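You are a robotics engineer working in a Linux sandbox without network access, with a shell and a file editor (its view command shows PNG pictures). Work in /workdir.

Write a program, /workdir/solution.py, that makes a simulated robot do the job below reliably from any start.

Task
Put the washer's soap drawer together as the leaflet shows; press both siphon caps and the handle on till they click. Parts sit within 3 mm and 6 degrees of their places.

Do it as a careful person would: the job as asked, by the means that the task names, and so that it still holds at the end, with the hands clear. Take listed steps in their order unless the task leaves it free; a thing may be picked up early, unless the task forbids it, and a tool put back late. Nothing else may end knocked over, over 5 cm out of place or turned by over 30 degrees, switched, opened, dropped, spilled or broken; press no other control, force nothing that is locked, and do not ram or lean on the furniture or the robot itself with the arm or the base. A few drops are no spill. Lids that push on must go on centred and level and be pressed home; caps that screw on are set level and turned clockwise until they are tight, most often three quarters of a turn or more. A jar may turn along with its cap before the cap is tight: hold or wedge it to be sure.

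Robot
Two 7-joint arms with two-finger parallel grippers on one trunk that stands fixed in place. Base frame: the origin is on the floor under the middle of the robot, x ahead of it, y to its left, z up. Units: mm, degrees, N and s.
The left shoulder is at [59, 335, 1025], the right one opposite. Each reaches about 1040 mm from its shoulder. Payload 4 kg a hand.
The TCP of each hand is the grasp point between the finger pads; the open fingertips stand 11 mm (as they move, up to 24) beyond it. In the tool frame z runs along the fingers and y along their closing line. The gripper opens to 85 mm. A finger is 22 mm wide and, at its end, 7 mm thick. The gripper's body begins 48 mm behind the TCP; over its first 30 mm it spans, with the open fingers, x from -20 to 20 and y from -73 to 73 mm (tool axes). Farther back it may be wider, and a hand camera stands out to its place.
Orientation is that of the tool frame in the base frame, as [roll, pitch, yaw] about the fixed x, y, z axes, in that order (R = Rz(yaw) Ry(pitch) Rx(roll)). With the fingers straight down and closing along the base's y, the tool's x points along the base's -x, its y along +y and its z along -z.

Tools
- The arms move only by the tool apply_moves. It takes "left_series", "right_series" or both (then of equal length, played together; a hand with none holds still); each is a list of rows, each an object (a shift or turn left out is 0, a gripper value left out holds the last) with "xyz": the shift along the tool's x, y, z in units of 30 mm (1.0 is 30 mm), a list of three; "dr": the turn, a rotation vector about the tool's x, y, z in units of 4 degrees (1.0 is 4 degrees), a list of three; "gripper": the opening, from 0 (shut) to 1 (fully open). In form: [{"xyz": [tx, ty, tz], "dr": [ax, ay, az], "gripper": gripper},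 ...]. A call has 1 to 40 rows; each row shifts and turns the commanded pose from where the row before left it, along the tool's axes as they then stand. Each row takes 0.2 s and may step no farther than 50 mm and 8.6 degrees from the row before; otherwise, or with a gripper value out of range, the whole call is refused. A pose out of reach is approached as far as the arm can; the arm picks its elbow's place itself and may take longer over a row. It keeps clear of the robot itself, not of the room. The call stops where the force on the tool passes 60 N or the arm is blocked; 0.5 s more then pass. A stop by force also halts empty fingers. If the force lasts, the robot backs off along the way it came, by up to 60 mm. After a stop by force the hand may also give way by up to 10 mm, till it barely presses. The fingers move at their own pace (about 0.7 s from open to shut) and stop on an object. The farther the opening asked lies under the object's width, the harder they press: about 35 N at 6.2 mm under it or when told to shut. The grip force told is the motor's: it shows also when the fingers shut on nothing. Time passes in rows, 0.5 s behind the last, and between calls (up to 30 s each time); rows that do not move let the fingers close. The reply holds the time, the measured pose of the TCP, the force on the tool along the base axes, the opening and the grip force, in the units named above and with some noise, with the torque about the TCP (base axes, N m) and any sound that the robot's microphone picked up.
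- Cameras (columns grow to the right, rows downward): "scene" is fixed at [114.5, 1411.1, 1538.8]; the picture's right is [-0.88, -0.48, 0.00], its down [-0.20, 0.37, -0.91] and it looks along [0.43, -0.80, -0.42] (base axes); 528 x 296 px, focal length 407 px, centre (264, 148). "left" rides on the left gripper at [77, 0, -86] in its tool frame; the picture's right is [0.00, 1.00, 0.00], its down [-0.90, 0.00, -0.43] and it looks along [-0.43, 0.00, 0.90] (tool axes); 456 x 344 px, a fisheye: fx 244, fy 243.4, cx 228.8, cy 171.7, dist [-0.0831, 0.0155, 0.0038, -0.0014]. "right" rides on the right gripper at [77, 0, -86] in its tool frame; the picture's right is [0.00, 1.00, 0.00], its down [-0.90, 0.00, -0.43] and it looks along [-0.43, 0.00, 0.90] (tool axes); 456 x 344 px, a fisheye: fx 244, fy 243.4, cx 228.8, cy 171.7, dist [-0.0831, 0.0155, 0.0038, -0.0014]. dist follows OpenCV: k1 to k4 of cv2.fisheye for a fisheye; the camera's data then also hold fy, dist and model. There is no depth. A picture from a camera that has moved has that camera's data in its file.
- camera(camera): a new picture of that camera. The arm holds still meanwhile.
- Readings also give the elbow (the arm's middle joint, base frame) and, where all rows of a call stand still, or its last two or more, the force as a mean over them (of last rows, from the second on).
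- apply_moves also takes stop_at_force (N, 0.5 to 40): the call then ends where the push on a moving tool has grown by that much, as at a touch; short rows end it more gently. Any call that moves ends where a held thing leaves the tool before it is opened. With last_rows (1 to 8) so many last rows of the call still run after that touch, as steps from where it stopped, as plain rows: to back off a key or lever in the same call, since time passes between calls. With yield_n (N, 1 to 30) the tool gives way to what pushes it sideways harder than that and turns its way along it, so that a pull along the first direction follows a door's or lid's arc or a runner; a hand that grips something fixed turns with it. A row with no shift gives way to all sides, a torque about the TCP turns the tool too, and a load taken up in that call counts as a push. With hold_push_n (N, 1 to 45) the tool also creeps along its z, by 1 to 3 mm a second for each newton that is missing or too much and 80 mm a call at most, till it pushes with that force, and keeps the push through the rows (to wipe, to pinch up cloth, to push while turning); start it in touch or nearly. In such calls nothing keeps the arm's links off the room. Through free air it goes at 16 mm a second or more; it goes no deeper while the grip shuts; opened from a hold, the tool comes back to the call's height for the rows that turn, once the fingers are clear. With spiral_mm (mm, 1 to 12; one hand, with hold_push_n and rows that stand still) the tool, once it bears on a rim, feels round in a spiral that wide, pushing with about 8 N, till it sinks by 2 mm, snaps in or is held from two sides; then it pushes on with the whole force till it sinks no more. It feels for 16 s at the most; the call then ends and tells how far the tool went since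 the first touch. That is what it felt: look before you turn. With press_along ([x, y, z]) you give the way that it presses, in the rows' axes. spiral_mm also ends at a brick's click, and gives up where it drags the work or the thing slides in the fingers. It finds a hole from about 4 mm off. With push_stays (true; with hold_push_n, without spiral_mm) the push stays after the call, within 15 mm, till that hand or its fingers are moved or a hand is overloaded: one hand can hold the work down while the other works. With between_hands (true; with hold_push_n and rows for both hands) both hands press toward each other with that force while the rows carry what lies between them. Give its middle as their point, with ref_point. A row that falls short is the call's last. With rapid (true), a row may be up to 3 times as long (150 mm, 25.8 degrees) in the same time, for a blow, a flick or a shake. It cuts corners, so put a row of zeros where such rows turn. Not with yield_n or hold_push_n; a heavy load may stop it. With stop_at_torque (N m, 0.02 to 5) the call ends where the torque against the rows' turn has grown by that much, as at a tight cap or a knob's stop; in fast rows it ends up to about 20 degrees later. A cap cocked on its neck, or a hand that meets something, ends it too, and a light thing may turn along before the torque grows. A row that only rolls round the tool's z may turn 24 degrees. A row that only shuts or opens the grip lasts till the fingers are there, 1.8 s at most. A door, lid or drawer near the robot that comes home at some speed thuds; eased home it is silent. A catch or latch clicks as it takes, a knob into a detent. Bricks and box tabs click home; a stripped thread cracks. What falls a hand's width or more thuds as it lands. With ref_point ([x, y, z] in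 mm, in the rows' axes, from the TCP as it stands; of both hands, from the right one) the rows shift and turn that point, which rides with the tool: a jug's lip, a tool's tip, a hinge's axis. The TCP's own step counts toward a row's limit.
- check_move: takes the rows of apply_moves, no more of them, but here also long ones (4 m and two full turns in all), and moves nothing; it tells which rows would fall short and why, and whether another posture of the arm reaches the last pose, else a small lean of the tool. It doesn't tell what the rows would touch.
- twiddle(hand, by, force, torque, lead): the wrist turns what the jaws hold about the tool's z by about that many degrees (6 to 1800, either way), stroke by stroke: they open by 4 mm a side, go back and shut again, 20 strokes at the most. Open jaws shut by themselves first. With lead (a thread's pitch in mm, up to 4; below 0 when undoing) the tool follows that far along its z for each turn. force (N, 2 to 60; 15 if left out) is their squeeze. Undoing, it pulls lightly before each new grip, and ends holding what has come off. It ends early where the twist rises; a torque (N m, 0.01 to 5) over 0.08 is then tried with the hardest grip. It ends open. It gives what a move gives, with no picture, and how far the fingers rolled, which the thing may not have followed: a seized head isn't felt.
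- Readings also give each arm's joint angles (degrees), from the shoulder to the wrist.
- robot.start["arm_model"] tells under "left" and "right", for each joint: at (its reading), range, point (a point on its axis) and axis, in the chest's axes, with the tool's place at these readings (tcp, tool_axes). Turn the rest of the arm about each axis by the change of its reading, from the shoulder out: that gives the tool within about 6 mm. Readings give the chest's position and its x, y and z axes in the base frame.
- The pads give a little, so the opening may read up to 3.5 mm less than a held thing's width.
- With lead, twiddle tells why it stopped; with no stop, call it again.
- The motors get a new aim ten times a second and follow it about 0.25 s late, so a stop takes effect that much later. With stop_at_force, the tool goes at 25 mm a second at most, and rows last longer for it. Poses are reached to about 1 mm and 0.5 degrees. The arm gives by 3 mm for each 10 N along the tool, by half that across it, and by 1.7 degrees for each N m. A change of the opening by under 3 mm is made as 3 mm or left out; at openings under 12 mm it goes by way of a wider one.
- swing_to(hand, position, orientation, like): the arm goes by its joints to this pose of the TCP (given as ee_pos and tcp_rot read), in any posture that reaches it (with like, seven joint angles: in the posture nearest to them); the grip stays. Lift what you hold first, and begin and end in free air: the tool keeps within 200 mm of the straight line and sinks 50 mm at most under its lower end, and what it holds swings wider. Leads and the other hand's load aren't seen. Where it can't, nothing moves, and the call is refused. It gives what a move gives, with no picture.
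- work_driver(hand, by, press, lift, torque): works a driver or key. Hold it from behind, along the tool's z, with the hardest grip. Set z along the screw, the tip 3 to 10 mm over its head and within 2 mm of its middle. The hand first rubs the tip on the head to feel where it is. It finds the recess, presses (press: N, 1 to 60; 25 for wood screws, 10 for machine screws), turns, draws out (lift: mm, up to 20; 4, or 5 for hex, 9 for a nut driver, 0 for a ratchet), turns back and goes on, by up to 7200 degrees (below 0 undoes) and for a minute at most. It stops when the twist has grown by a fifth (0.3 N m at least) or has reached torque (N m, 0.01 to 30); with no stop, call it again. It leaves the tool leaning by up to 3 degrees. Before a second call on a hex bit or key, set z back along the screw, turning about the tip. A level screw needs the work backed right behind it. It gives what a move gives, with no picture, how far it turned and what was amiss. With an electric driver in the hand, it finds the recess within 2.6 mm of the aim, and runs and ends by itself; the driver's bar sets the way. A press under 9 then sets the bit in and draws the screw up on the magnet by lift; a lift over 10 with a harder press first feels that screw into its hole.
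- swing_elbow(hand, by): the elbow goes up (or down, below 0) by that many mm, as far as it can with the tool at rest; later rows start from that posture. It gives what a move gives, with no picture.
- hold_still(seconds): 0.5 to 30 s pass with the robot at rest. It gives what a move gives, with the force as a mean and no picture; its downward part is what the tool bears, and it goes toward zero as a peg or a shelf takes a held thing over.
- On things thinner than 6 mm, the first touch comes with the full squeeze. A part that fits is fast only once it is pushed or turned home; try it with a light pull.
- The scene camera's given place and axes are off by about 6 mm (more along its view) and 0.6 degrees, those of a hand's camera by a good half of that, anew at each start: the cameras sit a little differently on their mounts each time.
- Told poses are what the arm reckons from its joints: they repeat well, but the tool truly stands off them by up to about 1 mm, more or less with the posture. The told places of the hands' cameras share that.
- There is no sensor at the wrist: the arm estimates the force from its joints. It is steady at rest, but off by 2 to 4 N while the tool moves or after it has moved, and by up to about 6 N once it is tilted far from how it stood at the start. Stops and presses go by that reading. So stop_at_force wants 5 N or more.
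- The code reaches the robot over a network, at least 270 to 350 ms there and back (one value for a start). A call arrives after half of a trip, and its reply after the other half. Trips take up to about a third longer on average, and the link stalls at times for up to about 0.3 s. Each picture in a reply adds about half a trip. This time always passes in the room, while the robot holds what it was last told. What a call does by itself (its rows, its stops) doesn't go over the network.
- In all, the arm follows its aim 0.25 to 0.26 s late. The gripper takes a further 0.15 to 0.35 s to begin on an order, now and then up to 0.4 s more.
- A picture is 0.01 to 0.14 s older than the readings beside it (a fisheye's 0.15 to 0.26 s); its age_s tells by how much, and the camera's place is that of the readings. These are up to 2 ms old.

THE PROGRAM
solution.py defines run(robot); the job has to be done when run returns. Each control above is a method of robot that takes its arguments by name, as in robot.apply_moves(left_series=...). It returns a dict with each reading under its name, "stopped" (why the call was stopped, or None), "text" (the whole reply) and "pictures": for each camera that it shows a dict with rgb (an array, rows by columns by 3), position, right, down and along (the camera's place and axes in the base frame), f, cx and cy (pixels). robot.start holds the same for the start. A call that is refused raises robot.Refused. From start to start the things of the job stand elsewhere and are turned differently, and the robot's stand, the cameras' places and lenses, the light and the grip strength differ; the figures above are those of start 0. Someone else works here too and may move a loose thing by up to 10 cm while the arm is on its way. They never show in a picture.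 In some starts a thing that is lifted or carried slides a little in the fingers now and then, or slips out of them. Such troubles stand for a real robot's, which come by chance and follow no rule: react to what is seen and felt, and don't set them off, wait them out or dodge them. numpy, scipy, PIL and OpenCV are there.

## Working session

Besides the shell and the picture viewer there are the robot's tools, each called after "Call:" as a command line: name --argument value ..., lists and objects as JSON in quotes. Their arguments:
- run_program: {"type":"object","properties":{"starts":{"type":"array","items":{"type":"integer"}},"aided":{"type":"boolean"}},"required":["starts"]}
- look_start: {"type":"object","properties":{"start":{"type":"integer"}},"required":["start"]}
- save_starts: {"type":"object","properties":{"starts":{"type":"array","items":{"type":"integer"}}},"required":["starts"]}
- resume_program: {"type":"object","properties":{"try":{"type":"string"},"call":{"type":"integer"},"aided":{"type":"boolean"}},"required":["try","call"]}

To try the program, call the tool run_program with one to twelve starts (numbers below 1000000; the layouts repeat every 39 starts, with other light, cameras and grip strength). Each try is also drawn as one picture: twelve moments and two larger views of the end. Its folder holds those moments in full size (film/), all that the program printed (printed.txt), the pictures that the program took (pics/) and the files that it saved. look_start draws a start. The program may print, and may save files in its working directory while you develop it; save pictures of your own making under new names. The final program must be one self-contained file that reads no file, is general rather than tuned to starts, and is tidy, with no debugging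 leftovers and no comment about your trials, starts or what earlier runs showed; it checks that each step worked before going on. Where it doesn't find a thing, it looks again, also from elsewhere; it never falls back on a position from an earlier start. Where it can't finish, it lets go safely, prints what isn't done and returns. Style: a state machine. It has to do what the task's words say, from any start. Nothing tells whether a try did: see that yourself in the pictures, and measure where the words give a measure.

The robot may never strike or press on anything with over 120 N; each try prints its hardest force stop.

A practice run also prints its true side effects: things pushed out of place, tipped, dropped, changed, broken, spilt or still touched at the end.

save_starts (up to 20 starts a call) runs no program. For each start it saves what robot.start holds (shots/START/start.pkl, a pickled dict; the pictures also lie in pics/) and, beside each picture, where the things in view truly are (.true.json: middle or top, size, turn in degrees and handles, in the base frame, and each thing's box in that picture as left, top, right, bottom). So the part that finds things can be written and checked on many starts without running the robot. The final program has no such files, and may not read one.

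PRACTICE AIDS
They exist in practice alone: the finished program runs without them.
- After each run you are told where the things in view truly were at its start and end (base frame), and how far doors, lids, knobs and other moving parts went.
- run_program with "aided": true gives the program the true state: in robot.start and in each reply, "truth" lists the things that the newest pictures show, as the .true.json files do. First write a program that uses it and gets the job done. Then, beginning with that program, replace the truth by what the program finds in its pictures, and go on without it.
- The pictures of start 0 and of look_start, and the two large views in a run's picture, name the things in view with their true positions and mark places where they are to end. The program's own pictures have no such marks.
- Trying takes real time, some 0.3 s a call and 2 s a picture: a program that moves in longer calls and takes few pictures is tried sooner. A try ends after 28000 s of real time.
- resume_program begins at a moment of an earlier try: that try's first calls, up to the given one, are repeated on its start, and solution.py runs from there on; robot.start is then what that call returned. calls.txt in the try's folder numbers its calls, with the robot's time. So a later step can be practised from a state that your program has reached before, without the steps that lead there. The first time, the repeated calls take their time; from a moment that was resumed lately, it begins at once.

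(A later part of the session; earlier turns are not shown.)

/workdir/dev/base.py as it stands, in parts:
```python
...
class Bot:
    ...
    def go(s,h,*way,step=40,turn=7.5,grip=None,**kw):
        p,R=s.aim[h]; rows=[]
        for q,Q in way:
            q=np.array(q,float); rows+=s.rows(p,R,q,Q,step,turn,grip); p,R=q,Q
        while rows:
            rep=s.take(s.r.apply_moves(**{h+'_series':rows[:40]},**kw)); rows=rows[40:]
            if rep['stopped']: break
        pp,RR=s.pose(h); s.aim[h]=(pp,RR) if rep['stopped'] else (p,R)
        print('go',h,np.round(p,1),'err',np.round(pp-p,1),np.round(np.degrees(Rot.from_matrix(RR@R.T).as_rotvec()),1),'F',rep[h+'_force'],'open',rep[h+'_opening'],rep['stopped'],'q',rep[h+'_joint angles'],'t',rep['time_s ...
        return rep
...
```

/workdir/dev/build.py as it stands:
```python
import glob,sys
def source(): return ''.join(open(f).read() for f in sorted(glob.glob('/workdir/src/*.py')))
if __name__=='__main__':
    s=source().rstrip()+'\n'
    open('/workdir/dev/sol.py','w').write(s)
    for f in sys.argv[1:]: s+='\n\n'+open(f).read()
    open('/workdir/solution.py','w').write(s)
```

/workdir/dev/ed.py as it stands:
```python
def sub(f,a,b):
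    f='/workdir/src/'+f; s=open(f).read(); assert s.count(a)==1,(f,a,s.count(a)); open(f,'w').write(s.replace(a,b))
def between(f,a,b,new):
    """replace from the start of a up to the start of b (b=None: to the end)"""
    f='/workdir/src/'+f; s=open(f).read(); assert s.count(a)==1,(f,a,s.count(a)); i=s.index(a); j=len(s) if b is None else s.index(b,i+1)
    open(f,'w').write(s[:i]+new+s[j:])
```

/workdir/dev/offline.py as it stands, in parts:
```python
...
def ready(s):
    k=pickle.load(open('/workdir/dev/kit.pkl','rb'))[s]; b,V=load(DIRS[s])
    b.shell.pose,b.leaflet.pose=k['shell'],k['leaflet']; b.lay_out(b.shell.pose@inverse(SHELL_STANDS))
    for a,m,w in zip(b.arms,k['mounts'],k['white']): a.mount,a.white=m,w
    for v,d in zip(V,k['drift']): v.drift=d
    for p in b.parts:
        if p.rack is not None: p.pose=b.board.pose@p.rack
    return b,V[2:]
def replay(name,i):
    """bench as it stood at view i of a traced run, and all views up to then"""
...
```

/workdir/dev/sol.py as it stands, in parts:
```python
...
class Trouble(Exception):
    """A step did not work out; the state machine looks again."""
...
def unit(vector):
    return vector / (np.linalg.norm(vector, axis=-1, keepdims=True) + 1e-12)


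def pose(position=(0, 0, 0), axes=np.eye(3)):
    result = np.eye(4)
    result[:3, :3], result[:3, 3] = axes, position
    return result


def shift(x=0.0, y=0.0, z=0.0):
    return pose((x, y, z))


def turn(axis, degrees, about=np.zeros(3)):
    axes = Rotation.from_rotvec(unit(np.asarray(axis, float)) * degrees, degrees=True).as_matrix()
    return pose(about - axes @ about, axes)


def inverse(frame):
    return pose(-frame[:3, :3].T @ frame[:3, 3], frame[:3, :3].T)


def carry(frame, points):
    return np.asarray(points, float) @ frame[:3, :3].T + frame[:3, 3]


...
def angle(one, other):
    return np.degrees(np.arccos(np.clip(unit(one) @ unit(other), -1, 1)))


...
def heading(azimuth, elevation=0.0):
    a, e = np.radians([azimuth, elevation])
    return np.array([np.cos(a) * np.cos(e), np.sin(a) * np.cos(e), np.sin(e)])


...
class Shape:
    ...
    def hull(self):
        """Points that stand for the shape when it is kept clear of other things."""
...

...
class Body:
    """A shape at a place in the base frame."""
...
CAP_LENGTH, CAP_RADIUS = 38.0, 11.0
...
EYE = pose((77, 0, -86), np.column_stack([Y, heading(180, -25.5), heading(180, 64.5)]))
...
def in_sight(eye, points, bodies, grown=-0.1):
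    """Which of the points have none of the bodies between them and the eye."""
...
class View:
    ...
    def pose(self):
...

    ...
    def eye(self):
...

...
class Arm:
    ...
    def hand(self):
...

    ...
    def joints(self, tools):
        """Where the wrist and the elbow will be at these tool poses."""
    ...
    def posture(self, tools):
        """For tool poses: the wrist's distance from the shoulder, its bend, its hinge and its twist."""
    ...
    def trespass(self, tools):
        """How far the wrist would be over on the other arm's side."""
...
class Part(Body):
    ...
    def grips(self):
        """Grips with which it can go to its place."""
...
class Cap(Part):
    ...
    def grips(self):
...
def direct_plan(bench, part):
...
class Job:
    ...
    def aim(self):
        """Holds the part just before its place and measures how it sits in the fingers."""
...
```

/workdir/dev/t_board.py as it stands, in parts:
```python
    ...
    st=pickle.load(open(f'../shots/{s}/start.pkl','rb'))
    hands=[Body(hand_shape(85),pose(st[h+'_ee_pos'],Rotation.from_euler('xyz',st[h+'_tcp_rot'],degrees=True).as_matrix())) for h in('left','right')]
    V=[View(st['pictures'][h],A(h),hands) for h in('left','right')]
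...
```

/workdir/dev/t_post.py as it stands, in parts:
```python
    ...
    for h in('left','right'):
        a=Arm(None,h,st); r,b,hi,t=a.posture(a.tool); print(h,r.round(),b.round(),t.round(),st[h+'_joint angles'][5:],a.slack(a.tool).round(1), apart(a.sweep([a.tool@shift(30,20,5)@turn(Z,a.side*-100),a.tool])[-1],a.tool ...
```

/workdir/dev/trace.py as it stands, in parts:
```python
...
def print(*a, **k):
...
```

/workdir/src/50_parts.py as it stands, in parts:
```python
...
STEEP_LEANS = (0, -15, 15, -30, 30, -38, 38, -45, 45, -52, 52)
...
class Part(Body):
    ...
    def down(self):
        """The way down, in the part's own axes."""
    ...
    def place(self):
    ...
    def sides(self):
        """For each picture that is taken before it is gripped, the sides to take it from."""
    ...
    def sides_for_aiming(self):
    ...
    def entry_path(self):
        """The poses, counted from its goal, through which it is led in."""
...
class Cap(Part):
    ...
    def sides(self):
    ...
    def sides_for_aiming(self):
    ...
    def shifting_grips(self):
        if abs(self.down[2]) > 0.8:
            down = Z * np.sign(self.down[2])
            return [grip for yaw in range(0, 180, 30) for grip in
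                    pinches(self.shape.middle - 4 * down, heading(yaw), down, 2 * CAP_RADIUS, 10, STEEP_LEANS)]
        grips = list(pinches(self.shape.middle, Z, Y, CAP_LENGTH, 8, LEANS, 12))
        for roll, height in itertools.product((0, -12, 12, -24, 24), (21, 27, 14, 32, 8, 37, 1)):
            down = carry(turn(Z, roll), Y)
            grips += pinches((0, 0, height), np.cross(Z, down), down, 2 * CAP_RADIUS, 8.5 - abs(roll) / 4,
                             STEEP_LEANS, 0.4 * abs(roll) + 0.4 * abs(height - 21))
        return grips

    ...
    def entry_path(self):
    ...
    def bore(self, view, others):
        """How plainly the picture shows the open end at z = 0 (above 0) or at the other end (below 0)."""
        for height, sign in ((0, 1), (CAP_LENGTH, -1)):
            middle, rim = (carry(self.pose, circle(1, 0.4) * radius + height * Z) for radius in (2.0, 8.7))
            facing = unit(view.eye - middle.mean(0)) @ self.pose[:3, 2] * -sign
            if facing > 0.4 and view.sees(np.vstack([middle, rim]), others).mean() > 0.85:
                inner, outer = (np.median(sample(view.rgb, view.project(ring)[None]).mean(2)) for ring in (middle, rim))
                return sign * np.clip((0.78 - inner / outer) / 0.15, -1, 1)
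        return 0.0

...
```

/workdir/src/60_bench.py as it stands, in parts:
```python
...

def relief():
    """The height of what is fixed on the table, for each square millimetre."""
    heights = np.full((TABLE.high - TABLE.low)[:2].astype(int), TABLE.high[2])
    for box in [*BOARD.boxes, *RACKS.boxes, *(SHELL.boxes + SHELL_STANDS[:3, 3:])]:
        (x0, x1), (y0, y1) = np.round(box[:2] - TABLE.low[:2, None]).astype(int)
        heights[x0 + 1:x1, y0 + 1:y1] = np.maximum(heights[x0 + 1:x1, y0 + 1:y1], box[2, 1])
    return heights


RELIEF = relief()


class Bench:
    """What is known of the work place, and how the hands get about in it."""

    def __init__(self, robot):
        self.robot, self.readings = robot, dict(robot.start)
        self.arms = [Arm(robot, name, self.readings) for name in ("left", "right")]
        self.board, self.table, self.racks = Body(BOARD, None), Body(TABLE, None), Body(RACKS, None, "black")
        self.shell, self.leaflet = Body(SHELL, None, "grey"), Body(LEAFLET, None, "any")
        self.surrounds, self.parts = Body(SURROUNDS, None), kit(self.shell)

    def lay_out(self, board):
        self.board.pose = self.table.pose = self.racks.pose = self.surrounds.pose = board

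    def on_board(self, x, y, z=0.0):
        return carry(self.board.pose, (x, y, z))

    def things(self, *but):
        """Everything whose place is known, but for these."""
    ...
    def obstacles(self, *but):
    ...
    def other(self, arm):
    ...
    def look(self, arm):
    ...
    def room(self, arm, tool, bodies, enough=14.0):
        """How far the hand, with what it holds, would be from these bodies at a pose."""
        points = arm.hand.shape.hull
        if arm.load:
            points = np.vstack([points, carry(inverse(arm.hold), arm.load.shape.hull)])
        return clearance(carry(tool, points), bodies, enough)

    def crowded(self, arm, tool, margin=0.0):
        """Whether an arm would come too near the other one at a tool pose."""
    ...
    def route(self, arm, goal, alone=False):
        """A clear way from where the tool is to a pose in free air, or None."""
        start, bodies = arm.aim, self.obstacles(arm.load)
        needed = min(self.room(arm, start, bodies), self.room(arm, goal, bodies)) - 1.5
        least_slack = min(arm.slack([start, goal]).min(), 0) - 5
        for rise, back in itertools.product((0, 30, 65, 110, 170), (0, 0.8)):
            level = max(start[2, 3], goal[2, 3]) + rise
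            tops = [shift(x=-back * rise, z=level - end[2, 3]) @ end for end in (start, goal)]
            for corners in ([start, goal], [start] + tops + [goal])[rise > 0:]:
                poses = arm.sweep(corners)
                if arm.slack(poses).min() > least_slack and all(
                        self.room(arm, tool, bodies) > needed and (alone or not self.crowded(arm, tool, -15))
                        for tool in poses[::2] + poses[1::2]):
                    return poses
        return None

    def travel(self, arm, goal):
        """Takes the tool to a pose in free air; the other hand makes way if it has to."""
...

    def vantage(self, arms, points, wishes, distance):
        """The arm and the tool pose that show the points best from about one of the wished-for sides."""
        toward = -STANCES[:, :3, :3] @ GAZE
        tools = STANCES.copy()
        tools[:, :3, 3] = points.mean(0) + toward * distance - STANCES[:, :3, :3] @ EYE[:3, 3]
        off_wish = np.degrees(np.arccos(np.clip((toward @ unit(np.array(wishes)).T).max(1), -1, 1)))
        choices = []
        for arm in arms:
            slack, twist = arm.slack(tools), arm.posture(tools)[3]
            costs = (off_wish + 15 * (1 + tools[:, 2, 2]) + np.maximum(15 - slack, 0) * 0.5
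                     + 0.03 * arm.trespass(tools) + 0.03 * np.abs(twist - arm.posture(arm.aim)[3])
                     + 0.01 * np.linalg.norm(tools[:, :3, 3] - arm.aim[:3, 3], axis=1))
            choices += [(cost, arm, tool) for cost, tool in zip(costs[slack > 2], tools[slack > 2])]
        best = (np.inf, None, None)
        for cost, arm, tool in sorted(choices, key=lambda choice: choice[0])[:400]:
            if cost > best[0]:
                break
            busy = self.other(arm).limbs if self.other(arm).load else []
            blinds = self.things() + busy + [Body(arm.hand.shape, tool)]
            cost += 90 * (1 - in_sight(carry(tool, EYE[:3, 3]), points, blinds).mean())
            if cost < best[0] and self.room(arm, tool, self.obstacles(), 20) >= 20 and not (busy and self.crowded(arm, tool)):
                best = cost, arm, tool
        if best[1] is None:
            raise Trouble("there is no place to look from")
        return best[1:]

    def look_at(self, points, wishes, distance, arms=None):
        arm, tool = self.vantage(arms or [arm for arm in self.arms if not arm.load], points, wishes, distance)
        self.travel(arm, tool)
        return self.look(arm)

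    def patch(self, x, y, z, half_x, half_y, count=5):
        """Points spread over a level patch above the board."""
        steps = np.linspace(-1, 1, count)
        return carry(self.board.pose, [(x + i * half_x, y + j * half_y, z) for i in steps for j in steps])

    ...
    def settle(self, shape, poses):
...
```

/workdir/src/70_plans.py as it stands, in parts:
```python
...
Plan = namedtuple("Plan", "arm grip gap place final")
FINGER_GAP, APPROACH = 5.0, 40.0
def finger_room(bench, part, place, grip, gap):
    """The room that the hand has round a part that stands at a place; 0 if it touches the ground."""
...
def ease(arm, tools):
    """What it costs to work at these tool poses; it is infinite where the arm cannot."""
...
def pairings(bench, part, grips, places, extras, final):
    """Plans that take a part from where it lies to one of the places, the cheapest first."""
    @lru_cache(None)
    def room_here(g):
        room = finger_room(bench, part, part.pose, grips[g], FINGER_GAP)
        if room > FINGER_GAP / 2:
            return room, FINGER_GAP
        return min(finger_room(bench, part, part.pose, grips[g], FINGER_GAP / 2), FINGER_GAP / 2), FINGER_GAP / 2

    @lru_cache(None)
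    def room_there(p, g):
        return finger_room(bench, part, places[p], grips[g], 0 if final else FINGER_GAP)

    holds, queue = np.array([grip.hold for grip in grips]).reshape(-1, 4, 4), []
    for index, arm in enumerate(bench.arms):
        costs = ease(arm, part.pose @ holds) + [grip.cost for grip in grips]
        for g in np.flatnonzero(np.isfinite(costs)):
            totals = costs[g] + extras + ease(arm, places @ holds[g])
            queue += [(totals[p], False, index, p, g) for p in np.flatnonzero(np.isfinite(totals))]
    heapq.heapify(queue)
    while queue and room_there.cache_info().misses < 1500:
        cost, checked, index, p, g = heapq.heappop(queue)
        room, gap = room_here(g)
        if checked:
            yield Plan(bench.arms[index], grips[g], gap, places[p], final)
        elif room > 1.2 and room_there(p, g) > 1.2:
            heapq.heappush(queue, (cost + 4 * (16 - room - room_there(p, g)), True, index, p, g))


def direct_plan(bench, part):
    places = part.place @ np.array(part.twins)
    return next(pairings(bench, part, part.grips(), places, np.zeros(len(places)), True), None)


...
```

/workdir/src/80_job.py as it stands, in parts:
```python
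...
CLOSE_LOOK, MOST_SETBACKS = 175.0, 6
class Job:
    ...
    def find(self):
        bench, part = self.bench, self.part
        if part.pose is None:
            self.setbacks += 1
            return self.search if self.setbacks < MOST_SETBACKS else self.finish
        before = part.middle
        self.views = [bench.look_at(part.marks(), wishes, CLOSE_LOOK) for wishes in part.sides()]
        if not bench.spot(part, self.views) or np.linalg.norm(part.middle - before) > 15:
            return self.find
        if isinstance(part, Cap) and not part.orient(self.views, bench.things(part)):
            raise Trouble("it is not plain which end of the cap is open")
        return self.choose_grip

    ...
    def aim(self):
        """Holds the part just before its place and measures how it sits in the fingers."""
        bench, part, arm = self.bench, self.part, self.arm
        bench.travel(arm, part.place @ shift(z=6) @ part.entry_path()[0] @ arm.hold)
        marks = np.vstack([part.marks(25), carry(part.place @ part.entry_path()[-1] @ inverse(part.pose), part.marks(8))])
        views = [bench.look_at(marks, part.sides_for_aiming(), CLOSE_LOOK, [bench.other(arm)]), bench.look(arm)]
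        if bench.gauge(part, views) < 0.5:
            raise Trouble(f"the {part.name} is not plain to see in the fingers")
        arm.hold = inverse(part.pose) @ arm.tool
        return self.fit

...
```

View /workdir/tmp/a.png

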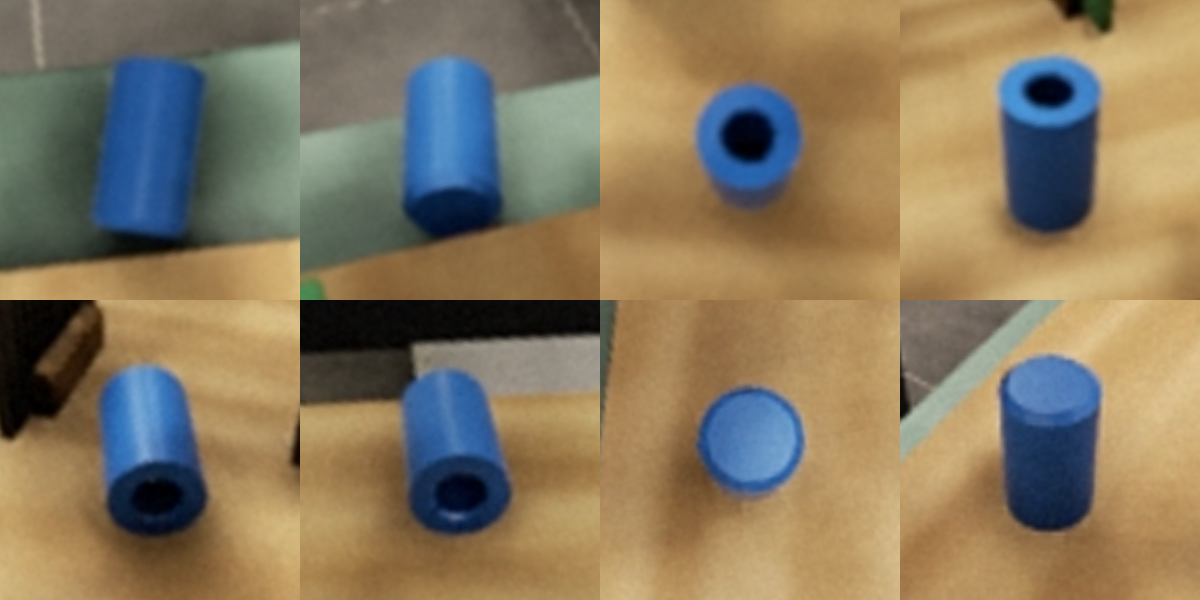

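```bash
cd /workdir/dev; export OMP_NUM_THREADS=1 OPENBLAS_NUM_THREADS=1; python3 - <<'E'
from ed import *
sub('50_parts.py','for radius in (2.0, 8.7))','for radius in (2.0, 7.8))')
sub('50_parts.py','[None]).mean(2)) for ring','[None])[..., 2]) for ring')
sub('50_parts.py','(0.78 - inner / outer) / 0.15','(0.65 - inner / outer) / 0.2')
sub('50_parts.py','2 * CAP_RADIUS, 10, STEEP_LEANS)]','2 * CAP_RADIUS, 8, STEEP_LEANS)]')
between('60_bench.py','GAZE = ','\n\ndef relief','''GAZES = unit(np.array([(across, up, 1) for across in (0, -0.35, 0.35) for up in (-0.1, -0.4)]) @ EYE[:3, :3].T)
STANCES = np.array([turn(heading(azimuth), tilt) @ turn(Z, yaw) @ turn(Y, 180)
                    for tilt in (0, 12, 24, 36, 46, 56) for azimuth in range(0, 360, 30 if tilt else 360)
                    for yaw in range(0, 360, 15)])
''')
between('60_bench.py','    def vantage(','    def look_at(','''    def vantage(self, arms, points, wishes, distance):
        """The arm and the tool pose that show the points best from about one of the wished-for sides."""
        choices = []
        for arm, (rank, gaze), extra in itertools.product(arms, enumerate(GAZES), (0, 35, 70, 110)):
            toward, tools = -STANCES[:, :3, :3] @ gaze, STANCES.copy()
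            tools[:, :3, 3] = points.mean(0) + toward * (distance + extra) - STANCES[:, :3, :3] @ EYE[:3, 3]
            off_wish = np.degrees(np.arccos(np.clip((toward @ unit(np.array(wishes)).T).max(1), -1, 1)))
            slack, twist = arm.slack(tools), arm.posture(tools)[3]
            costs = (off_wish + 5 * min(rank, 2) + 0.25 * extra + 15 * (1 + tools[:, 2, 2]) + 0.5 * np.maximum(15 - slack, 0)
                     + 0.03 * arm.trespass(tools) + 0.03 * np.abs(twist - arm.posture(arm.aim)[3])
                     + 0.01 * np.linalg.norm(tools[:, :3, 3] - arm.aim[:3, 3], axis=1))
            usable = (slack > 2) & (off_wish < 40)
            choices += [(cost, arm, tool) for cost, tool in zip(costs[usable], tools[usable])]
        best, trials = (np.inf, None, None), 0
        for cost, arm, tool in sorted(choices, key=lambda choice: choice[0]):
            busy = self.other(arm).limbs if self.other(arm).load else []
            if cost > best[0] or trials > 200:
                break
            if not (busy and self.crowded(arm, tool)) and self.room(arm, tool, self.obstacles(), 20) >= 20:
                seen = in_sight(carry(tool, EYE[:3, 3]), points, self.things() + busy + [Body(arm.hand.shape, tool)])
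                best, trials = min(best, (cost + 90 * (1 - seen.mean()), arm, tool), key=lambda choice: choice[0]), trials + 1
        if best[1] is None:
            raise Trouble("there is no place to look from")
        return best[1:]

''')
sub('60_bench.py','''        for rise, back in itertools.product((0, 30, 65, 110, 170), (0, 0.8)):
            level = max(start[2, 3], goal[2, 3]) + rise
            tops = [shift(x=-back * rise, z=level - end[2, 3]) @ end for end in (start, goal)]
''','''        for rise, aside in itertools.product((0, 30, 65, 110, 170), (0 * X, -0.8 * X, 1.5 * arm.side * Y)):
            level = max(start[2, 3], goal[2, 3]) + rise
            tops = [pose(aside * rise + (level - end[2, 3]) * Z) @ end for end in (start, goal)]
''')
E
cat > t_s.py <<'E'
from offline import *
for name,idx,k in (('010_start4',(12,13),14),('010_start4',(15,16),17),('010_start12',(13,),14),('010_start12',(16,),17),('010_start12',(18,19),20)):
    b,V=replay(name,k); print([b.parts[0].bore(V[i],[]) for i in idx],b.parts[0].down.round(1))
# aiming views
for s in (12,1,0):
  b,V=ready(s)
  for p in sorted(b.parts,key=lambda p:(p.rack is None or p.name=='handle',-len(p.shape.hull))): 
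    if p.pose is None or p.name=='handle': p.pose=b.settle(p.shape,[b.board.pose@shift(-90,250)@(turn(X,-90) if p.name=='handle' else np.eye(4))])[0]
  for p in b.parts:
    pl=direct_plan(b,p)
    if pl is None: print('no plan',p.name); p.pose=p.place; continue
    arm=pl.arm; o=b.other(arm); arm.hold=inverse(p.place)@pl.place@pl.grip.hold; arm.load=p
    p.pose=p.place@shift(z=6)@p.entry_path()[0]; arm.aim=p.pose@arm.hold
    o.aim=shift(380,560*o.side,1040)@turn(Z,150*o.side)@turn(Y,180)
    for a in b.arms:
        b.readings[a.name+'_ee_pos']=a.aim[:3,3]; b.readings[a.name+'_tcp_rot']=Rotation.from_matrix(a.aim[:3,:3]).as_euler('xyz',degrees=True); b.readings[a.name+'_elbow']=a.joints(a.aim)[1]
        b.readings[a.name+'_opening']=pl.grip.width if a is arm else 85; b.readings[a.name+'_joint angles']=[0]*6+[a.side*a.posture(a.aim)[3]]
    marks = np.vstack([p.marks(25), carry(p.place @ p.entry_path()[-1] @ inverse(p.pose), p.marks(8))]); t0=time.time()
    try:
        _,t=b.vantage([o],marks,p.sides_for_aiming(),175); e=carry(t,EYE[:3,3])-marks.mean(0); t1=time.time()
        print(s,p.name,arm.name,'dist',np.linalg.norm(e).round(),'az',np.degrees(np.arctan2(e[1],e[0])).round(),'el',(90-angle(e,Z)).round(),'tilt',angle(t[:3,2],-Z).round(),'seen',in_sight(carry(t,EYE[:3,3]),marks,b.things()+arm.limbs).mean().round(2),round(t1-t0,1),'route',b.route(o,t) is not None,round(time.time()-t1,1))
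    except Trouble as e: print(s,p.name,e)
    arm.load=None; p.pose=p.place
E
python3 t_s.py
```

```text
[0.0, np.float32(-1.0)] [-0.   1.  -0.1]
[np.float32(1.0), np.float32(1.0)] [0. 0. 1.]
[np.float32(1.0)] [0. 1. 0.]
[np.float32(0.8375925)] [-0.  1.  0.]
[np.float32(1.0), np.float32(1.0)] [ 0.  0. -1.]
12 siphon cap left dist 245.0 az -85.0 el 45.0 tilt 46.0 seen 0.72 12.2 route True 0.1
12 siphon cap left dist 210.0 az -85.0 el 44.0 tilt 46.0 seen 0.7 10.1 route True 0.1
12 long divider left dist 175.0 az 176.0 el 36.0 tilt 36.0 seen 0.71 4.6 route True 0.1
12 short divider right dist 175.0 az 80.0 el 37.0 tilt 36.0 seen 0.8 2.7 route True 0.1
12 short divider right dist 210.0 az 84.0 el 25.0 tilt 46.0 seen 0.8 4.6 route True 0.1
12 sieve right dist 175.0 az 97.0 el 36.0 tilt 36.0 seen 0.85 2.8 route True 0.1
12 gel flap right dist 175.0 az 91.0 el 36.0 tilt 36.0 seen 0.71 8.3 route True 0.1
12 softener cover left dist 175.0 az -146.0 el 36.0 tilt 56.0 seen 0.55 14.9 route True 1.7
12 front panel left dist 210.0 az -90.0 el 54.0 tilt 56.0 seen 0.52 8.7 route True 0.1
12 handle left dist 175.0 az 170.0 el 37.0 tilt 36.0 seen 0.58 4.1 route True 0.1
1 siphon cap left dist 245.0 az -85.0 el 45.0 tilt 46.0 seen 0.72 7.2 route True 0.1
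1 siphon cap left dist 210.0 az -48.0 el 36.0 tilt 36.0 seen 0.7 7.5 route False 0.2
1 long divider right dist 175.0 az 179.0 el 36.0 tilt 36.0 seen 0.71 2.7 route True 0.1
1 short divider right dist 175.0 az 80.0 el 37.0 tilt 36.0 seen 0.8 2.3 route True 0.1
1 short divider right dist 210.0 az 84.0 el 25.0 tilt 46.0 seen 0.8 3.6 route True 0.1
1 sieve right dist 210.0 az 86.0 el 34.0 tilt 56.0 seen 0.81 2.2 route True 0.1
1 gel flap right dist 175.0 az 91.0 el 36.0 tilt 36.0 seen 0.71 3.3 route True 0.1
1 softener cover left dist 175.0 az -154.0 el 26.0 tilt 46.0 seen 0.59 7.8 route False 0.2
1 front panel left dist 210.0 az -90.0 el 54.0 tilt 56.0 seen 0.52 4.9 route True 0.1
1 handle left dist 175.0 az 172.0 el 40.0 tilt 56.0 seen 0.73 3.6 route True 0.1
0 siphon cap left dist 210.0 az -85.0 el 44.0 tilt 46.0 seen 0.7 6.8 route True 0.1
0 siphon cap left dist 210.0 az -85.0 el 44.0 tilt 46.0 seen 0.7 6.8 route True 0.1
0 long divider left dist 175.0 az -179.0 el 36.0 tilt 36.0 seen 0.71 2.8 route True 0.1
0 short divider right dist 175.0 az 81.0 el 27.0 tilt 46.0 seen 0.8 4.5 route True 0.1
0 short divider right dist 210.0 az 84.0 el 25.0 tilt 46.0 seen 0.8 5.2 route True 0.1
0 sieve left dist 175.0 az -86.0 el 35.0 tilt 56.0 seen 0.85 0.7 route True 0.1
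0 gel flap right dist 175.0 az 89.0 el 32.0 tilt 46.0 seen 0.71 3.8 route True 0.1
0 softener cover left dist 210.0 az 180.0 el 14.0 tilt 56.0 seen 0.66 6.3 route True 0.1
0 front panel left dist 210.0 az -90.0 el 54.0 tilt 56.0 seen 0.52 4.2 route True 0.1
0 handle left dist 175.0 az 170.0 el 37.0 tilt 36.0 seen 0.58 2.8 route True 0.1
```

```bash
cd /workdir/dev; export OMP_NUM_THREADS=1 OPENBLAS_NUM_THREADS=1; python3 - <<'E'
from ed import *
sub('60_bench.py','''RELIEF = relief()
''','''RELIEF = relief()


def cheapest_first(choices, surcharge, most):
    """Yields choices, given as (cost, ...), by their whole cost.  The surcharge, which is None for
    a choice that will not do, is slow to work out; that is done for the likeliest few only."""
    priced = []
    for index in np.argsort([choice[0] for choice in choices]):
        cost, *choice = choices[index]
        while priced and priced[0][0] <= cost:
            yield choices[heapq.heappop(priced)[1]][1:]
        extra = surcharge(*choice)
        if extra is not None:
            heapq.heappush(priced, (cost + extra, index))
            most -= 1
        if most == 0:
            break
    yield from (choices[index][1:] for _, index in sorted(priced))
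''')
between('60_bench.py','    def vantage(','    def patch(','''    def vantages(self, arms, points, wishes, distance, subject):
        """Arms and tool poses that show the points from about one of the wished-for sides, the best first."""
        busy = [body for arm in self.arms if arm.load for body in arm.limbs]
        crowd = cKDTree(np.vstack([carry(body.pose, body.shape.hull[::5]) for body in busy + [self.shell]]))
        choices = []
        for arm, (rank, gaze), extra in itertools.product(arms, enumerate(GAZES), (0, 35, 70, 110)):
            toward = -STANCES[:, :3, :3] @ gaze
            off_wish = np.degrees(np.arccos(np.clip((toward @ unit(np.array(wishes)).T).max(1), -1, 1)))
            tools, toward, off_wish = STANCES[off_wish < 35], toward[off_wish < 35], off_wish[off_wish < 35]
            tools[:, :3, 3] = points.mean(0) + toward * (distance + extra) - tools[:, :3, :3] @ EYE[:3, 3]
            slack, twist = arm.slack(tools), arm.posture(tools)[3]
            costs = (off_wish + 5 * min(rank, 2) + 0.25 * extra + 15 * (1 + tools[:, 2, 2]) + 0.5 * np.maximum(15 - slack, 0)
                     + 0.03 * arm.trespass(tools) + 0.03 * np.abs(twist - arm.posture(arm.aim)[3])
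                     + 0.01 * np.linalg.norm(tools[:, :3, 3] - arm.aim[:3, 3], axis=1))
            hands = arm.hand.shape.hull[::60] @ tools[:, :3, :3].transpose(0, 2, 1) + tools[:, None, :3, 3]
            usable = ((slack > 2) & (hands[..., 2].min(1) > self.board.pose[2, 3] + 25)
                      & np.isinf(crowd.query(hands, distance_upper_bound=32)[0]).all(1))
            choices += [(cost, arm, tool) for cost, tool in zip(costs[usable], tools[usable])]

        def hidden(arm, tool):
            if self.room(arm, tool, self.obstacles(), 20) < 20 or busy and self.crowded(arm, tool):
                return None
            blinds = self.things(subject) + busy + [Body(arm.hand.shape, tool)]
            return 90 * (1 - in_sight(carry(tool, EYE[:3, 3]), points, blinds).mean())

        return cheapest_first(choices, hidden, 150)

    def look_at(self, points, wishes, distance, arms=None, subject=None):
        free = arms or [arm for arm in self.arms if not arm.load]
        for arm, tool in itertools.islice(self.vantages(free, points, wishes, distance, subject), 12):
            if self.route(arm, tool, alone=not self.other(arm).load):
                self.travel(arm, tool)
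                return self.look(arm)
        raise Trouble("there is no place to look from")

''')
sub('60_bench.py','''        points = arm.hand.shape.hull
''','''        points = arm.hand.shape.hull[::1 if enough < 15 else 4]
''')
between('70_plans.py','    @lru_cache(None)\n    def room_there','def direct_plan','''    @lru_cache(None)
    def room_there(p, g):
        return finger_room(bench, part, places[p], grips[g], 0 if final else FINGER_GAP)

    def cramped(arm, p, g):
        if room_here(g)[0] > 1.2 and room_there(p, g) > 1.2:
            return 4 * (16 - room_here(g)[0] - room_there(p, g))
        return None

    holds, choices = np.array([grip.hold for grip in grips]).reshape(-1, 4, 4), []
    for arm in bench.arms:
        costs = ease(arm, part.pose @ holds) + [grip.cost for grip in grips]
        for g in np.flatnonzero(np.isfinite(costs)):
            totals = costs[g] + extras + ease(arm, places @ holds[g])
            choices += [(totals[p], arm, p, g) for p in np.flatnonzero(np.isfinite(totals))]
    for arm, p, g in cheapest_first(choices, cramped, 1000):
        yield Plan(arm, grips[g], room_here(g)[1], places[p], final)


''')
sub('80_job.py','bench.look_at(part.marks(), wishes, CLOSE_LOOK)','bench.look_at(part.marks(), wishes, CLOSE_LOOK, subject=part)')
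sub('80_job.py','CLOSE_LOOK, [bench.other(arm)])','CLOSE_LOOK, subject=part)')
E
sed -i 's/_,t=b.vantage(\[o\],marks,p.sides_for_aiming(),175)/_,t=next(b.vantages([o],marks,p.sides_for_aiming(),175,p))/; s/for s in (12,1,0)/for s in (1,)/' t_s.py; python3 t_s.py | tail -10; python3 build.py trace.py
```

```text
1 siphon cap left dist 210.0 az -84.0 el 25.0 tilt 46.0 seen 0.7 1.9 route True 0.1
1 siphon cap left dist 245.0 az -67.0 el 41.0 tilt 36.0 seen 0.7 1.2 route True 0.1
1 long divider right dist 175.0 az 179.0 el 36.0 tilt 36.0 seen 0.71 0.6 route True 0.1
1 short divider right dist 175.0 az 80.0 el 37.0 tilt 36.0 seen 0.8 0.7 route True 0.1
1 short divider right dist 210.0 az 86.0 el 34.0 tilt 56.0 seen 0.75 0.7 route True 0.1
1 sieve right dist 210.0 az 86.0 el 34.0 tilt 56.0 seen 0.81 0.7 route True 0.1
1 gel flap right dist 175.0 az 91.0 el 36.0 tilt 36.0 seen 0.71 0.5 route True 0.1
1 softener cover left dist 175.0 az -154.0 el 26.0 tilt 46.0 seen 0.59 1.1 route False 0.2
1 front panel left dist 210.0 az -84.0 el 56.0 tilt 36.0 seen 0.53 1.2 route True 0.1
1 handle left dist 175.0 az 170.0 el 37.0 tilt 36.0 seen 0.58 1.8 route True 0.1
```

Call:
run_program --starts '[12,4]' --aided true

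```text
start 12: the program ran to its end; ended at 361 s after 110 calls; force stops 0; side effects: none; picture: runs/011_start12/film.png
truly, at the start (base frame, mm): long divider middle [378.0, 30.0, 785.0], turned -90.0 degrees; short divider middle [563.0, -160.0, 784.0], turned -90.0 degrees; gel flap middle [563.0, -240.0, 784.0], turned -90.0 degrees; sieve middle [463.0, -160.0, 784.0], turned -90.0 degrees; short divider middle [463.0, -240.0, 784.0], turned -90.0 degrees; softener cover middle [371.0, 378.0, 761.0], turned -178.0 degrees; front panel middle [528.0, 350.0, 790.0], turned 180.0 degrees; siphon cap middle [430.0, 165.0, 761.0], turned -85.0 degrees; siphon cap middle [427.0, -200.0, 761.0], turned -119.0 degrees; drawer handle middle [492.0, 271.0, 758.0], turned -139.0 degrees; soap drawer shell middle [533.0, 34.0, 778.0], turned -90.0 degrees; soap drawer job board middle [478.0, 50.0, 752.0], turned -90.0 degrees; soap drawer leaflet middle [735.0, 50.0, 873.0], turned -90.0 degrees
truly, at the end (base frame, mm): long divider middle [378.0, 30.0, 785.0], turned -90.0 degrees; short divider middle [563.0, -160.0, 784.0], turned -90.0 degrees; gel flap middle [563.0, -240.0, 784.0], turned -90.0 degrees; sieve middle [463.0, -160.0, 784.0], turned -90.0 degrees; short divider middle [463.0, -240.0, 784.0], turned -90.0 degrees; softener cover middle [371.0, 378.0, 761.0], turned -178.0 degrees; front panel middle [528.0, 350.0, 790.0], turned 180.0 degrees; siphon cap middle [423.0, 1.0, 761.0], turned -127.0 degrees; siphon cap middle [427.0, -200.0, 761.0], turned -119.0 degrees; drawer handle middle [492.0, 271.0, 758.0], turned -139.0 degrees
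aim: the siphon cap left the fingers
find: it is not plain which end of the cap is open
choose_grip: there is no way to take the siphon cap
choose_grip: there is no way to take the siphon cap
choose_grip: there is no way to take the siphon cap
find: it is not plain which end of the cap is open
Not done: siphon cap, siphon cap, long divider, short divider, short divider, sieve, gel flap, softener cover, front panel, handle

start 4: the program ran to its end; ended at 603 s after 189 calls; force stops 0; side effects: none; picture: runs/011_start4/film.png
truly, at the start (base frame, mm): long divider middle [428.0, 30.0, 785.0], turned -90.0 degrees; short divider middle [613.0, -160.0, 784.0], turned -90.0 degrees; gel flap middle [613.0, -240.0, 784.0], turned -90.0 degrees; sieve middle [513.0, -160.0, 784.0], turned -90.0 degrees; short divider middle [513.0, -240.0, 784.0], turned -90.0 degrees; softener cover middle [433.0, 276.0, 763.0], turned -90.0 degrees; front panel middle [578.0, 350.0, 790.0], turned 180.0 degrees; siphon cap middle [477.0, 9.0, 761.0], turned 36.0 degrees; siphon cap middle [468.0, -314.0, 751.0], turned -104.0 degrees; drawer handle middle [498.0, 278.0, 758.0], turned -91.0 degrees; soap drawer shell middle [583.0, 34.0, 778.0], turned -90.0 degrees; soap drawer job board middle [528.0, 50.0, 752.0], turned -90.0 degrees; soap drawer leaflet middle [785.0, 50.0, 873.0], turned -90.0 degrees
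truly, at the end (base frame, mm): long divider middle [428.0, 30.0, 785.0], turned -90.0 degrees; short divider middle [613.0, -160.0, 784.0], turned -90.0 degrees; gel flap middle [613.0, -240.0, 784.0], turned -90.0 degrees; sieve middle [513.0, -160.0, 784.0], turned -90.0 degrees; short divider middle [513.0, -240.0, 784.0], turned -90.0 degrees; softener cover middle [433.0, 276.0, 763.0], turned -90.0 degrees; front panel middle [578.0, 350.0, 790.0], turned 180.0 degrees; siphon cap middle [479.0, 10.0, 761.0], turned 9.0 degrees; siphon cap middle [548.0, 83.0, 775.0], turned 146.0 degrees; drawer handle middle [498.0, 278.0, 758.0], turned -91.0 degrees
find: it is not plain which end of the cap is open
check: the siphon cap is not in its place
Not done: siphon cap, siphon cap, long divider, short divider, short divider, sieve, gel flap, softener cover, front panel, handle
```

```bash
cd /workdir/dev; sed -i 's/| cut -c1/| grep -v "^   call . [1-9] .*{.stop_at_force.: \\(10\\|20\\|7\\)} F.*[0-9]  *$" | grep -v "^   call . [2-4]  F.*[0-9]  *$" | cut -c1/' lg; ./lg 011_start12 "== aim" | head -24; ./lg 011_start4 | head -90
```

```text
== aim [siphon cap] t=271 cpu=87 views=21
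   call l 14  F [-0.0, 1.0, -0.0] open 0.0 30.5  stopped in row 10 (left hand): the held thing left the tool; the commanded pose is now the measured one
!! aim: the siphon cap left the fingers
== find [siphon cap] t=282 cpu=87 views=21
  spot siphon cap True [-54.8, -49.3, 9.4] [0.01, 1.0, -0.0] [0.0, 0.87, 0.88, 0.55, 0.54, 0.89] [0.5, 0.3, -1.6] [21, 22]
== find [siphon cap] t=289 cpu=92 views=23
  spot siphon cap True [-54.8, -48.5, 8.4] [0.01, 1.0, 0.02] [0.88] [0.5, 1.1, -2.5] [23, 24]
  bore 23 0.0
  bore 24 0.54
!! find: it is not plain which end of the cap is open
== find [siphon cap] t=304 cpu=98 views=25
  spot siphon cap True [-54.8, -48.6, 8.3] [-0.0, 1.0, 0.02] [0.86] [0.5, 1.0, -2.6] [25, 26]
  bore 25 0.0
  bore 26 0.6
!! choose_grip: there is no way to take the siphon cap
== find [siphon cap] t=315 cpu=105 views=27
  spot siphon cap True [-54.8, -48.5, 8.4] [0.0, 1.0, 0.02] [0.92] [0.5, 1.1, -2.6] [27, 28]
  bore 27 0.0
  bore 28 1.0
!! choose_grip: there is no way to take the siphon cap
== find [siphon cap] t=328 cpu=113 views=29
  spot siphon cap True [-54.8, -48.2, 8.1] [-0.0, 1.0, 0.03] [0.88] [0.5, 1.4, -2.9] [29, 30]
  bore 29 0.0
  bore 30 1.0
== find [siphon cap] t=70 cpu=47 views=12
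  spot siphon cap True [-60.1, -364.2, -0.5] [0.02, 1.0, 0.06] [0.88] [0.2, 0.0, -1.3] [12, 13]
  bore 12 0.0
  bore 13 0.0
!! find: it is not plain which end of the cap is open
== find [siphon cap] t=122 cpu=52 views=14
  spot siphon cap True [-59.3, -363.1, -1.6] [0.0, 1.0, 0.03] [0.94] [1.1, 1.1, -2.4] [14, 15]
  bore 14 0.0
  bore 15 1.0
  plan right shift w 22.0 tilts [14.0, 15.0] slack [3.0, 31.0] room [8.0, 8.0] to [-81.0, -250.0, 11.0]
== reach [siphon cap] t=139 cpu=61 views=16
  reach [0.9, 0.92] [-0.1, -0.0, 0.2, -0.1, 0.0, -0.0] [1.0, 1.3, -2.4]
== take [siphon cap] t=151 cpu=62 views=17
== set_down [siphon cap] t=163 cpu=62 views=17
== find [siphon cap] t=184 cpu=63 views=17
  spot siphon cap True [-100.2, -251.5, 9.1] [0.0, 1.0, 0.01] [0.91] [-0.9, 0.8, -1.7] [17, 18]
  bore 17 0.0
  bore 18 1.0
  plan left shift w 22.0 tilts [39.0, 52.0] slack [23.0, 27.0] room [8.0, 8.0] to [-100.0, -250.0, 0.0]
== reach [siphon cap] t=193 cpu=69 views=19
  reach [0.9, 0.9] [-0.5, -0.3, -0.1, -0.1, -0.1, -0.0] [-0.8, 0.3, -1.4]
== take [siphon cap] t=211 cpu=71 views=20
== set_down [siphon cap] t=223 cpu=71 views=20
== find [siphon cap] t=248 cpu=71 views=20
  spot siphon cap True [-101.5, -249.8, 17.0] [-0.02, 0.01, -1.0] [0.99] [-0.2, -0.6, -1.8] [20, 21]
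  bore 20 1.0
  bore 21 1.0
  plan right final w 22.0 tilts [11.0, 10.0] slack [23.0, 28.0] room [8.0, 6.8] to [21.0, 30.0, 4.0]
== reach [siphon cap] t=261 cpu=77 views=22
  reach [1.0, 0.92] [-0.8, 0.3, -0.2, 0.5, 0.8, 0.0] [0.2, -0.1, -2.0]
== take [siphon cap] t=278 cpu=79 views=23
== aim [siphon cap] t=291 cpu=79 views=23
  gauge siphon cap 0.69 moved [0.9, -1.5, 2.0, 2.3, -0.9, 0.0] to place [-0.0, -1.7, 40.3, 2.5, -0.6, 0.1] shell [-0.1, 0.1, -0.2, -0.0, -0.0, 0.1] [-0.3, -1.2, -0.7] [23, 24]
== fit [siphon cap] t=301 cpu=81 views=25
   call r 3  F [1.0, 1.0, 0.0] open 21.6 40.8 [-0.5, 0.6, 33.0, 0.1, -0.1, 0.1] 
   call r 3  F [0.0, 0.0, 0.0] open 21.6 40.3 [-0.5, 0.3, 32.9, -0.2, 0.3, -0.4] 
   call r 3  F [-0.0, 0.0, 0.0] open 21.6 40.4 [0.3, -0.8, 33.1, 0.1, -0.1, 0.1] 
   call r 12 {'stop_at_force': 14} F [0.0, 0.0, 0.0] open 21.6 40.8 [0.7, -0.4, 17.9, 0.0, -0.2, 0.2] 
   call r 9 {'stop_at_force': 14} F [0.0, -3.0, 7.0] open 21.6 41.1 [0.6, -0.3, 3.3, 0.1, -0.2, 0.1] 
== press [siphon cap] t=312 cpu=81 views=25
   call r 3  F [0.0, -4.0, 9.0] open 21.6 40.4 [0.6, -0.2, 3.2, 0.1, -0.2, 0.1] 
   short right [5.7, 0.3] goal [552.0, 82.0, 795.0] [-0.16, 0.05, -0.99] model [680.0, 76.0, 68.0] q [31.0, 64.0, -15.0, 46.0, 6.0, 76.0, -70.0] elbow [387.0, -138.0, 1208.0]
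   call r 3  F [-1.0, -5.0, 12.0] open 21.6 40.6 [0.6, -0.2, 3.1, 0.1, -0.2, 0.1] 
   short right [7.6, 0.3] goal [552.0, 82.0, 793.0] [-0.16, 0.05, -0.99] model [680.0, 76.0, 68.0] q [31.0, 64.0, -15.0, 46.0, 6.0, 76.0, -70.0] elbow [387.0, -138.0, 1207.0]
   call r 3  F [-2.0, -6.0, 14.0] open 21.6 40.5 [0.6, -0.1, 2.9, 0.1, -0.2, 0.1] 
   short right [9.4, 0.3] goal [552.0, 82.0, 791.0] [-0.16, 0.05, -0.99] model [680.0, 76.0, 68.0] q [31.0, 64.0, -15.0, 46.0, 6.0, 76.0, -70.0] elbow [387.0, -138.0, 1207.0]
   call r 3  F [-4.0, -8.0, 16.0] open 21.6 41.0 [0.6, -0.1, 1.9, 0.4, -0.3, 0.1] heard: snap
   short right [10.4, 0.5] goal [552.0, 82.0, 789.0] [-0.16, 0.05, -0.99] model [680.0, 76.0, 68.0] q [31.0, 64.0, -15.0, 47.0, 6.0, 75.0, -70.0] elbow [388.0, -140.0, 1208.0]
   call r 3  F [-4.0, -8.0, 19.0] open 21.6 40.7 [0.7, -0.0, 1.9, 0.4, -0.3, 0.1] 
   short right [12.4, 0.5] goal [552.0, 82.0, 787.0] [-0.16, 0.05, -0.99] model [680.0, 75.0, 68.0] q [31.0, 64.0, -15.0, 47.0, 6.0, 75.0, -70.0] elbow [388.0, -140.0, 1208.0]
   call r 3  F [-4.0, -9.0, 22.0] open 21.6 41.3 [0.7, 0.1, 1.9, 0.4, -0.3, 0.2] 
   short right [14.4, 0.5] goal [552.0, 82.0, 785.0] [-0.16, 0.05, -0.99] model [679.0, 75.0, 68.0] q [31.0, 64.0, -15.0, 46.0, 6.0, 76.0, -70.0] elbow [388.0, -139.0, 1208.0]
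   call r 3  F [-6.0, -10.0, 25.0] open 21.6 40.8 [0.8, 0.2, 1.9, 0.4, -0.2, 0.2] 
   short right [16.4, 0.5] goal [552.0, 82.0, 783.0] [-0.16, 0.05, -0.99] model [679.0, 75.0, 68.0] q [31.0, 64.0, -15.0, 46.0, 5.0, 76.0, -70.0] elbow [388.0, -140.0, 1207.0]
   call r 3  F [-6.0, -10.0, 27.0] open 21.6 40.7 [0.9, 0.4, 1.9, 0.5, -0.2, 0.2] 
   short right [18.4, 0.6] goal [552.0, 82.0, 781.0] [-0.16, 0.05, -0.99] model [679.0, 75.0, 68.0] q [31.0, 64.0, -15.0, 46.0, 5.0, 75.0, -70.0] elbow [388.0, -140.0, 1207.0]
   call r 3  F [-8.0, -11.0, 31.0] open 21.6 40.7 [1.1, 0.7, 1.8, 0.5, -0.2, 0.2] 
   short right [20.3, 0.6] goal [552.0, 82.0, 779.0] [-0.16, 0.05, -0.99] model [679.0, 75.0, 68.0] q [31.0, 64.0, -15.0, 46.0, 5.0, 75.0, -70.0] elbow [388.0, -139.0, 1207.0]
   call r 3  F [-7.0, -11.0, 33.0] open 21.6 40.9 [1.3, 0.8, 1.7, 0.6, -0.4, 0.2] 
   short right [22.3, 0.7] goal [552.0, 82.0, 777.0] [-0.16, 0.05, -0.99] model [679.0, 74.0, 68.0] q [31.0, 64.0, -15.0, 47.0, 5.0, 75.0, -70.0] elbow [388.0, -140.0, 1208.0]
   call r 3  F [-8.0, -12.0, 35.0] open 21.6 40.8 [1.5, 1.0, 1.2, 0.6, -0.5, 0.0] 
   short right [23.8, 0.8] goal [552.0, 82.0, 775.0] [-0.16, 0.05, -0.99] model [679.0, 74.0, 68.0] q [31.0, 64.0, -15.0, 47.0, 5.0, 75.0, -70.0] elbow [387.0, -139.0, 1208.0]
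   call r 3  F [-8.0, -12.0, 36.0] open 21.6 41.1 [1.8, 1.0, -0.5, 0.6, -0.5, 0.0] 
   short right [24.1, 0.8] goal [552.0, 82.0, 773.0] [-0.16, 0.05, -0.99] model [678.0, 74.0, 68.0] q [31.0, 64.0, -15.0, 47.0, 5.0, 75.0, -70.0] elbow [388.0, -139.0, 1207.0]
   call r 3  F [-8.0, -13.0, 37.0] open 21.6 40.7 [1.6, 1.1, -1.1, 0.6, -0.5, 0.0] 
   short right [25.5, 0.8] goal [552.0, 82.0, 771.0] [-0.16, 0.05, -0.99] model [678.0, 74.0, 68.0] q [31.0, 65.0, -15.0, 47.0, 5.0, 75.0, -70.0] elbow [388.0, -139.0, 1207.0]
   call r 3  F [-9.0, -14.0, 39.0] open 21.6 40.6 [1.8, 1.1, -2.3, 0.6, -0.5, 0.0] 
   short right [26.3, 0.8] goal [552.0, 82.0, 769.0] [-0.16, 0.05, -0.99] model [678.0, 74.0, 68.0] q [30.0, 65.0, -16.0, 47.0, 7.0, 75.0, -70.0] elbow [390.0, -142.0, 1205.0]
   call r 3  F [2.0, 1.0, -2.0] open 21.6 41.0 [-0.0, 1.4, -1.1, 0.4, -0.2, 0.2] 
== release [siphon cap] t=334 cpu=81 views=25
== check [siphon cap] t=342 cpu=81 views=25
  gauge siphon cap 0.79 moved [-0.3, 0.4, 0.8, -2.3, -0.0, 0.0] to place [0.1, -2.1, 0.8, -2.3, -0.0, 0.1] shell [-0.5, 2.5, 0.1, -0.0, -0.0, -0.1] [0.6, -1.5, -1.2] [25, 26]
!! check: the siphon cap is not in its place
== find [siphon cap] t=342 cpu=82 views=27
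  spot siphon cap False None  [0.0, 0.0, 0.0, 0.0, 0.0, 0.38]  [27, 28]
== find [siphon cap] t=358 cpu=86 views=29
== search [siphon cap] t=358 cpu=86 views=29
== take_stock [siphon cap] t=414 cpu=91 views=39
  spot front panel True [50.6, 300.2, 41.8] [-0.0, 0.0, -1.0] [0.88] [0.7, 0.5, 2.0] [29, 30, 31, 32]
  spot long divider True [-99.9, -19.6, 35.2] [0.0, -0.01, -1.0] [0.81] [0.3, 0.6, 0.4] [29, 30, 31, 32]
  spot softener cover True [-95.4, 226.5, 12.3] [-0.01, -0.03, -1.0] [0.84] [-0.3, 0.8, -0.5] [29, 30, 31, 32]
  spot short divider True [84.7, -209.6, 30.3] [-0.0, 0.0, -1.0] [0.93] [-0.0, 0.7, -3.5] [29, 30, 31, 32]
  spot short divider True [-15.2, -289.9, 30.6] [0.01, 0.01, -1.0] [0.95] [0.1, 0.3, -3.2] [29, 30, 31, 32]
  spot gel flap True [84.6, -290.0, 30.8] [0.0, -0.0, -1.0] [0.95] [-0.1, 0.3, -3.0] [29, 30, 31, 32]
  spot sieve True [-15.3, -210.2, 33.6] [-0.0, -0.0, -1.0] [0.69] [0.0, 0.1, -0.3] [29, 30, 31, 32]
  spot siphon cap True [-49.3, -40.5, 9.8] [0.04, 1.0, 0.01] [0.86] [-0.1, -0.2, -1.0] [29, 30, 31, 32]
  spot handle True [-28.8, 228.4, 7.8] [-0.0, -1.0, -0.01] [0.71] [1.3, 0.6, -0.1] [29, 30, 31, 32]
  spot siphon cap False None  [0.0, 0.0, 0.0, 0.0, 0.0]  [29, 30, 31, 32]
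== find [siphon cap] t=414 cpu=118 views=39
== search [siphon cap] t=414 cpu=118 views=39
```

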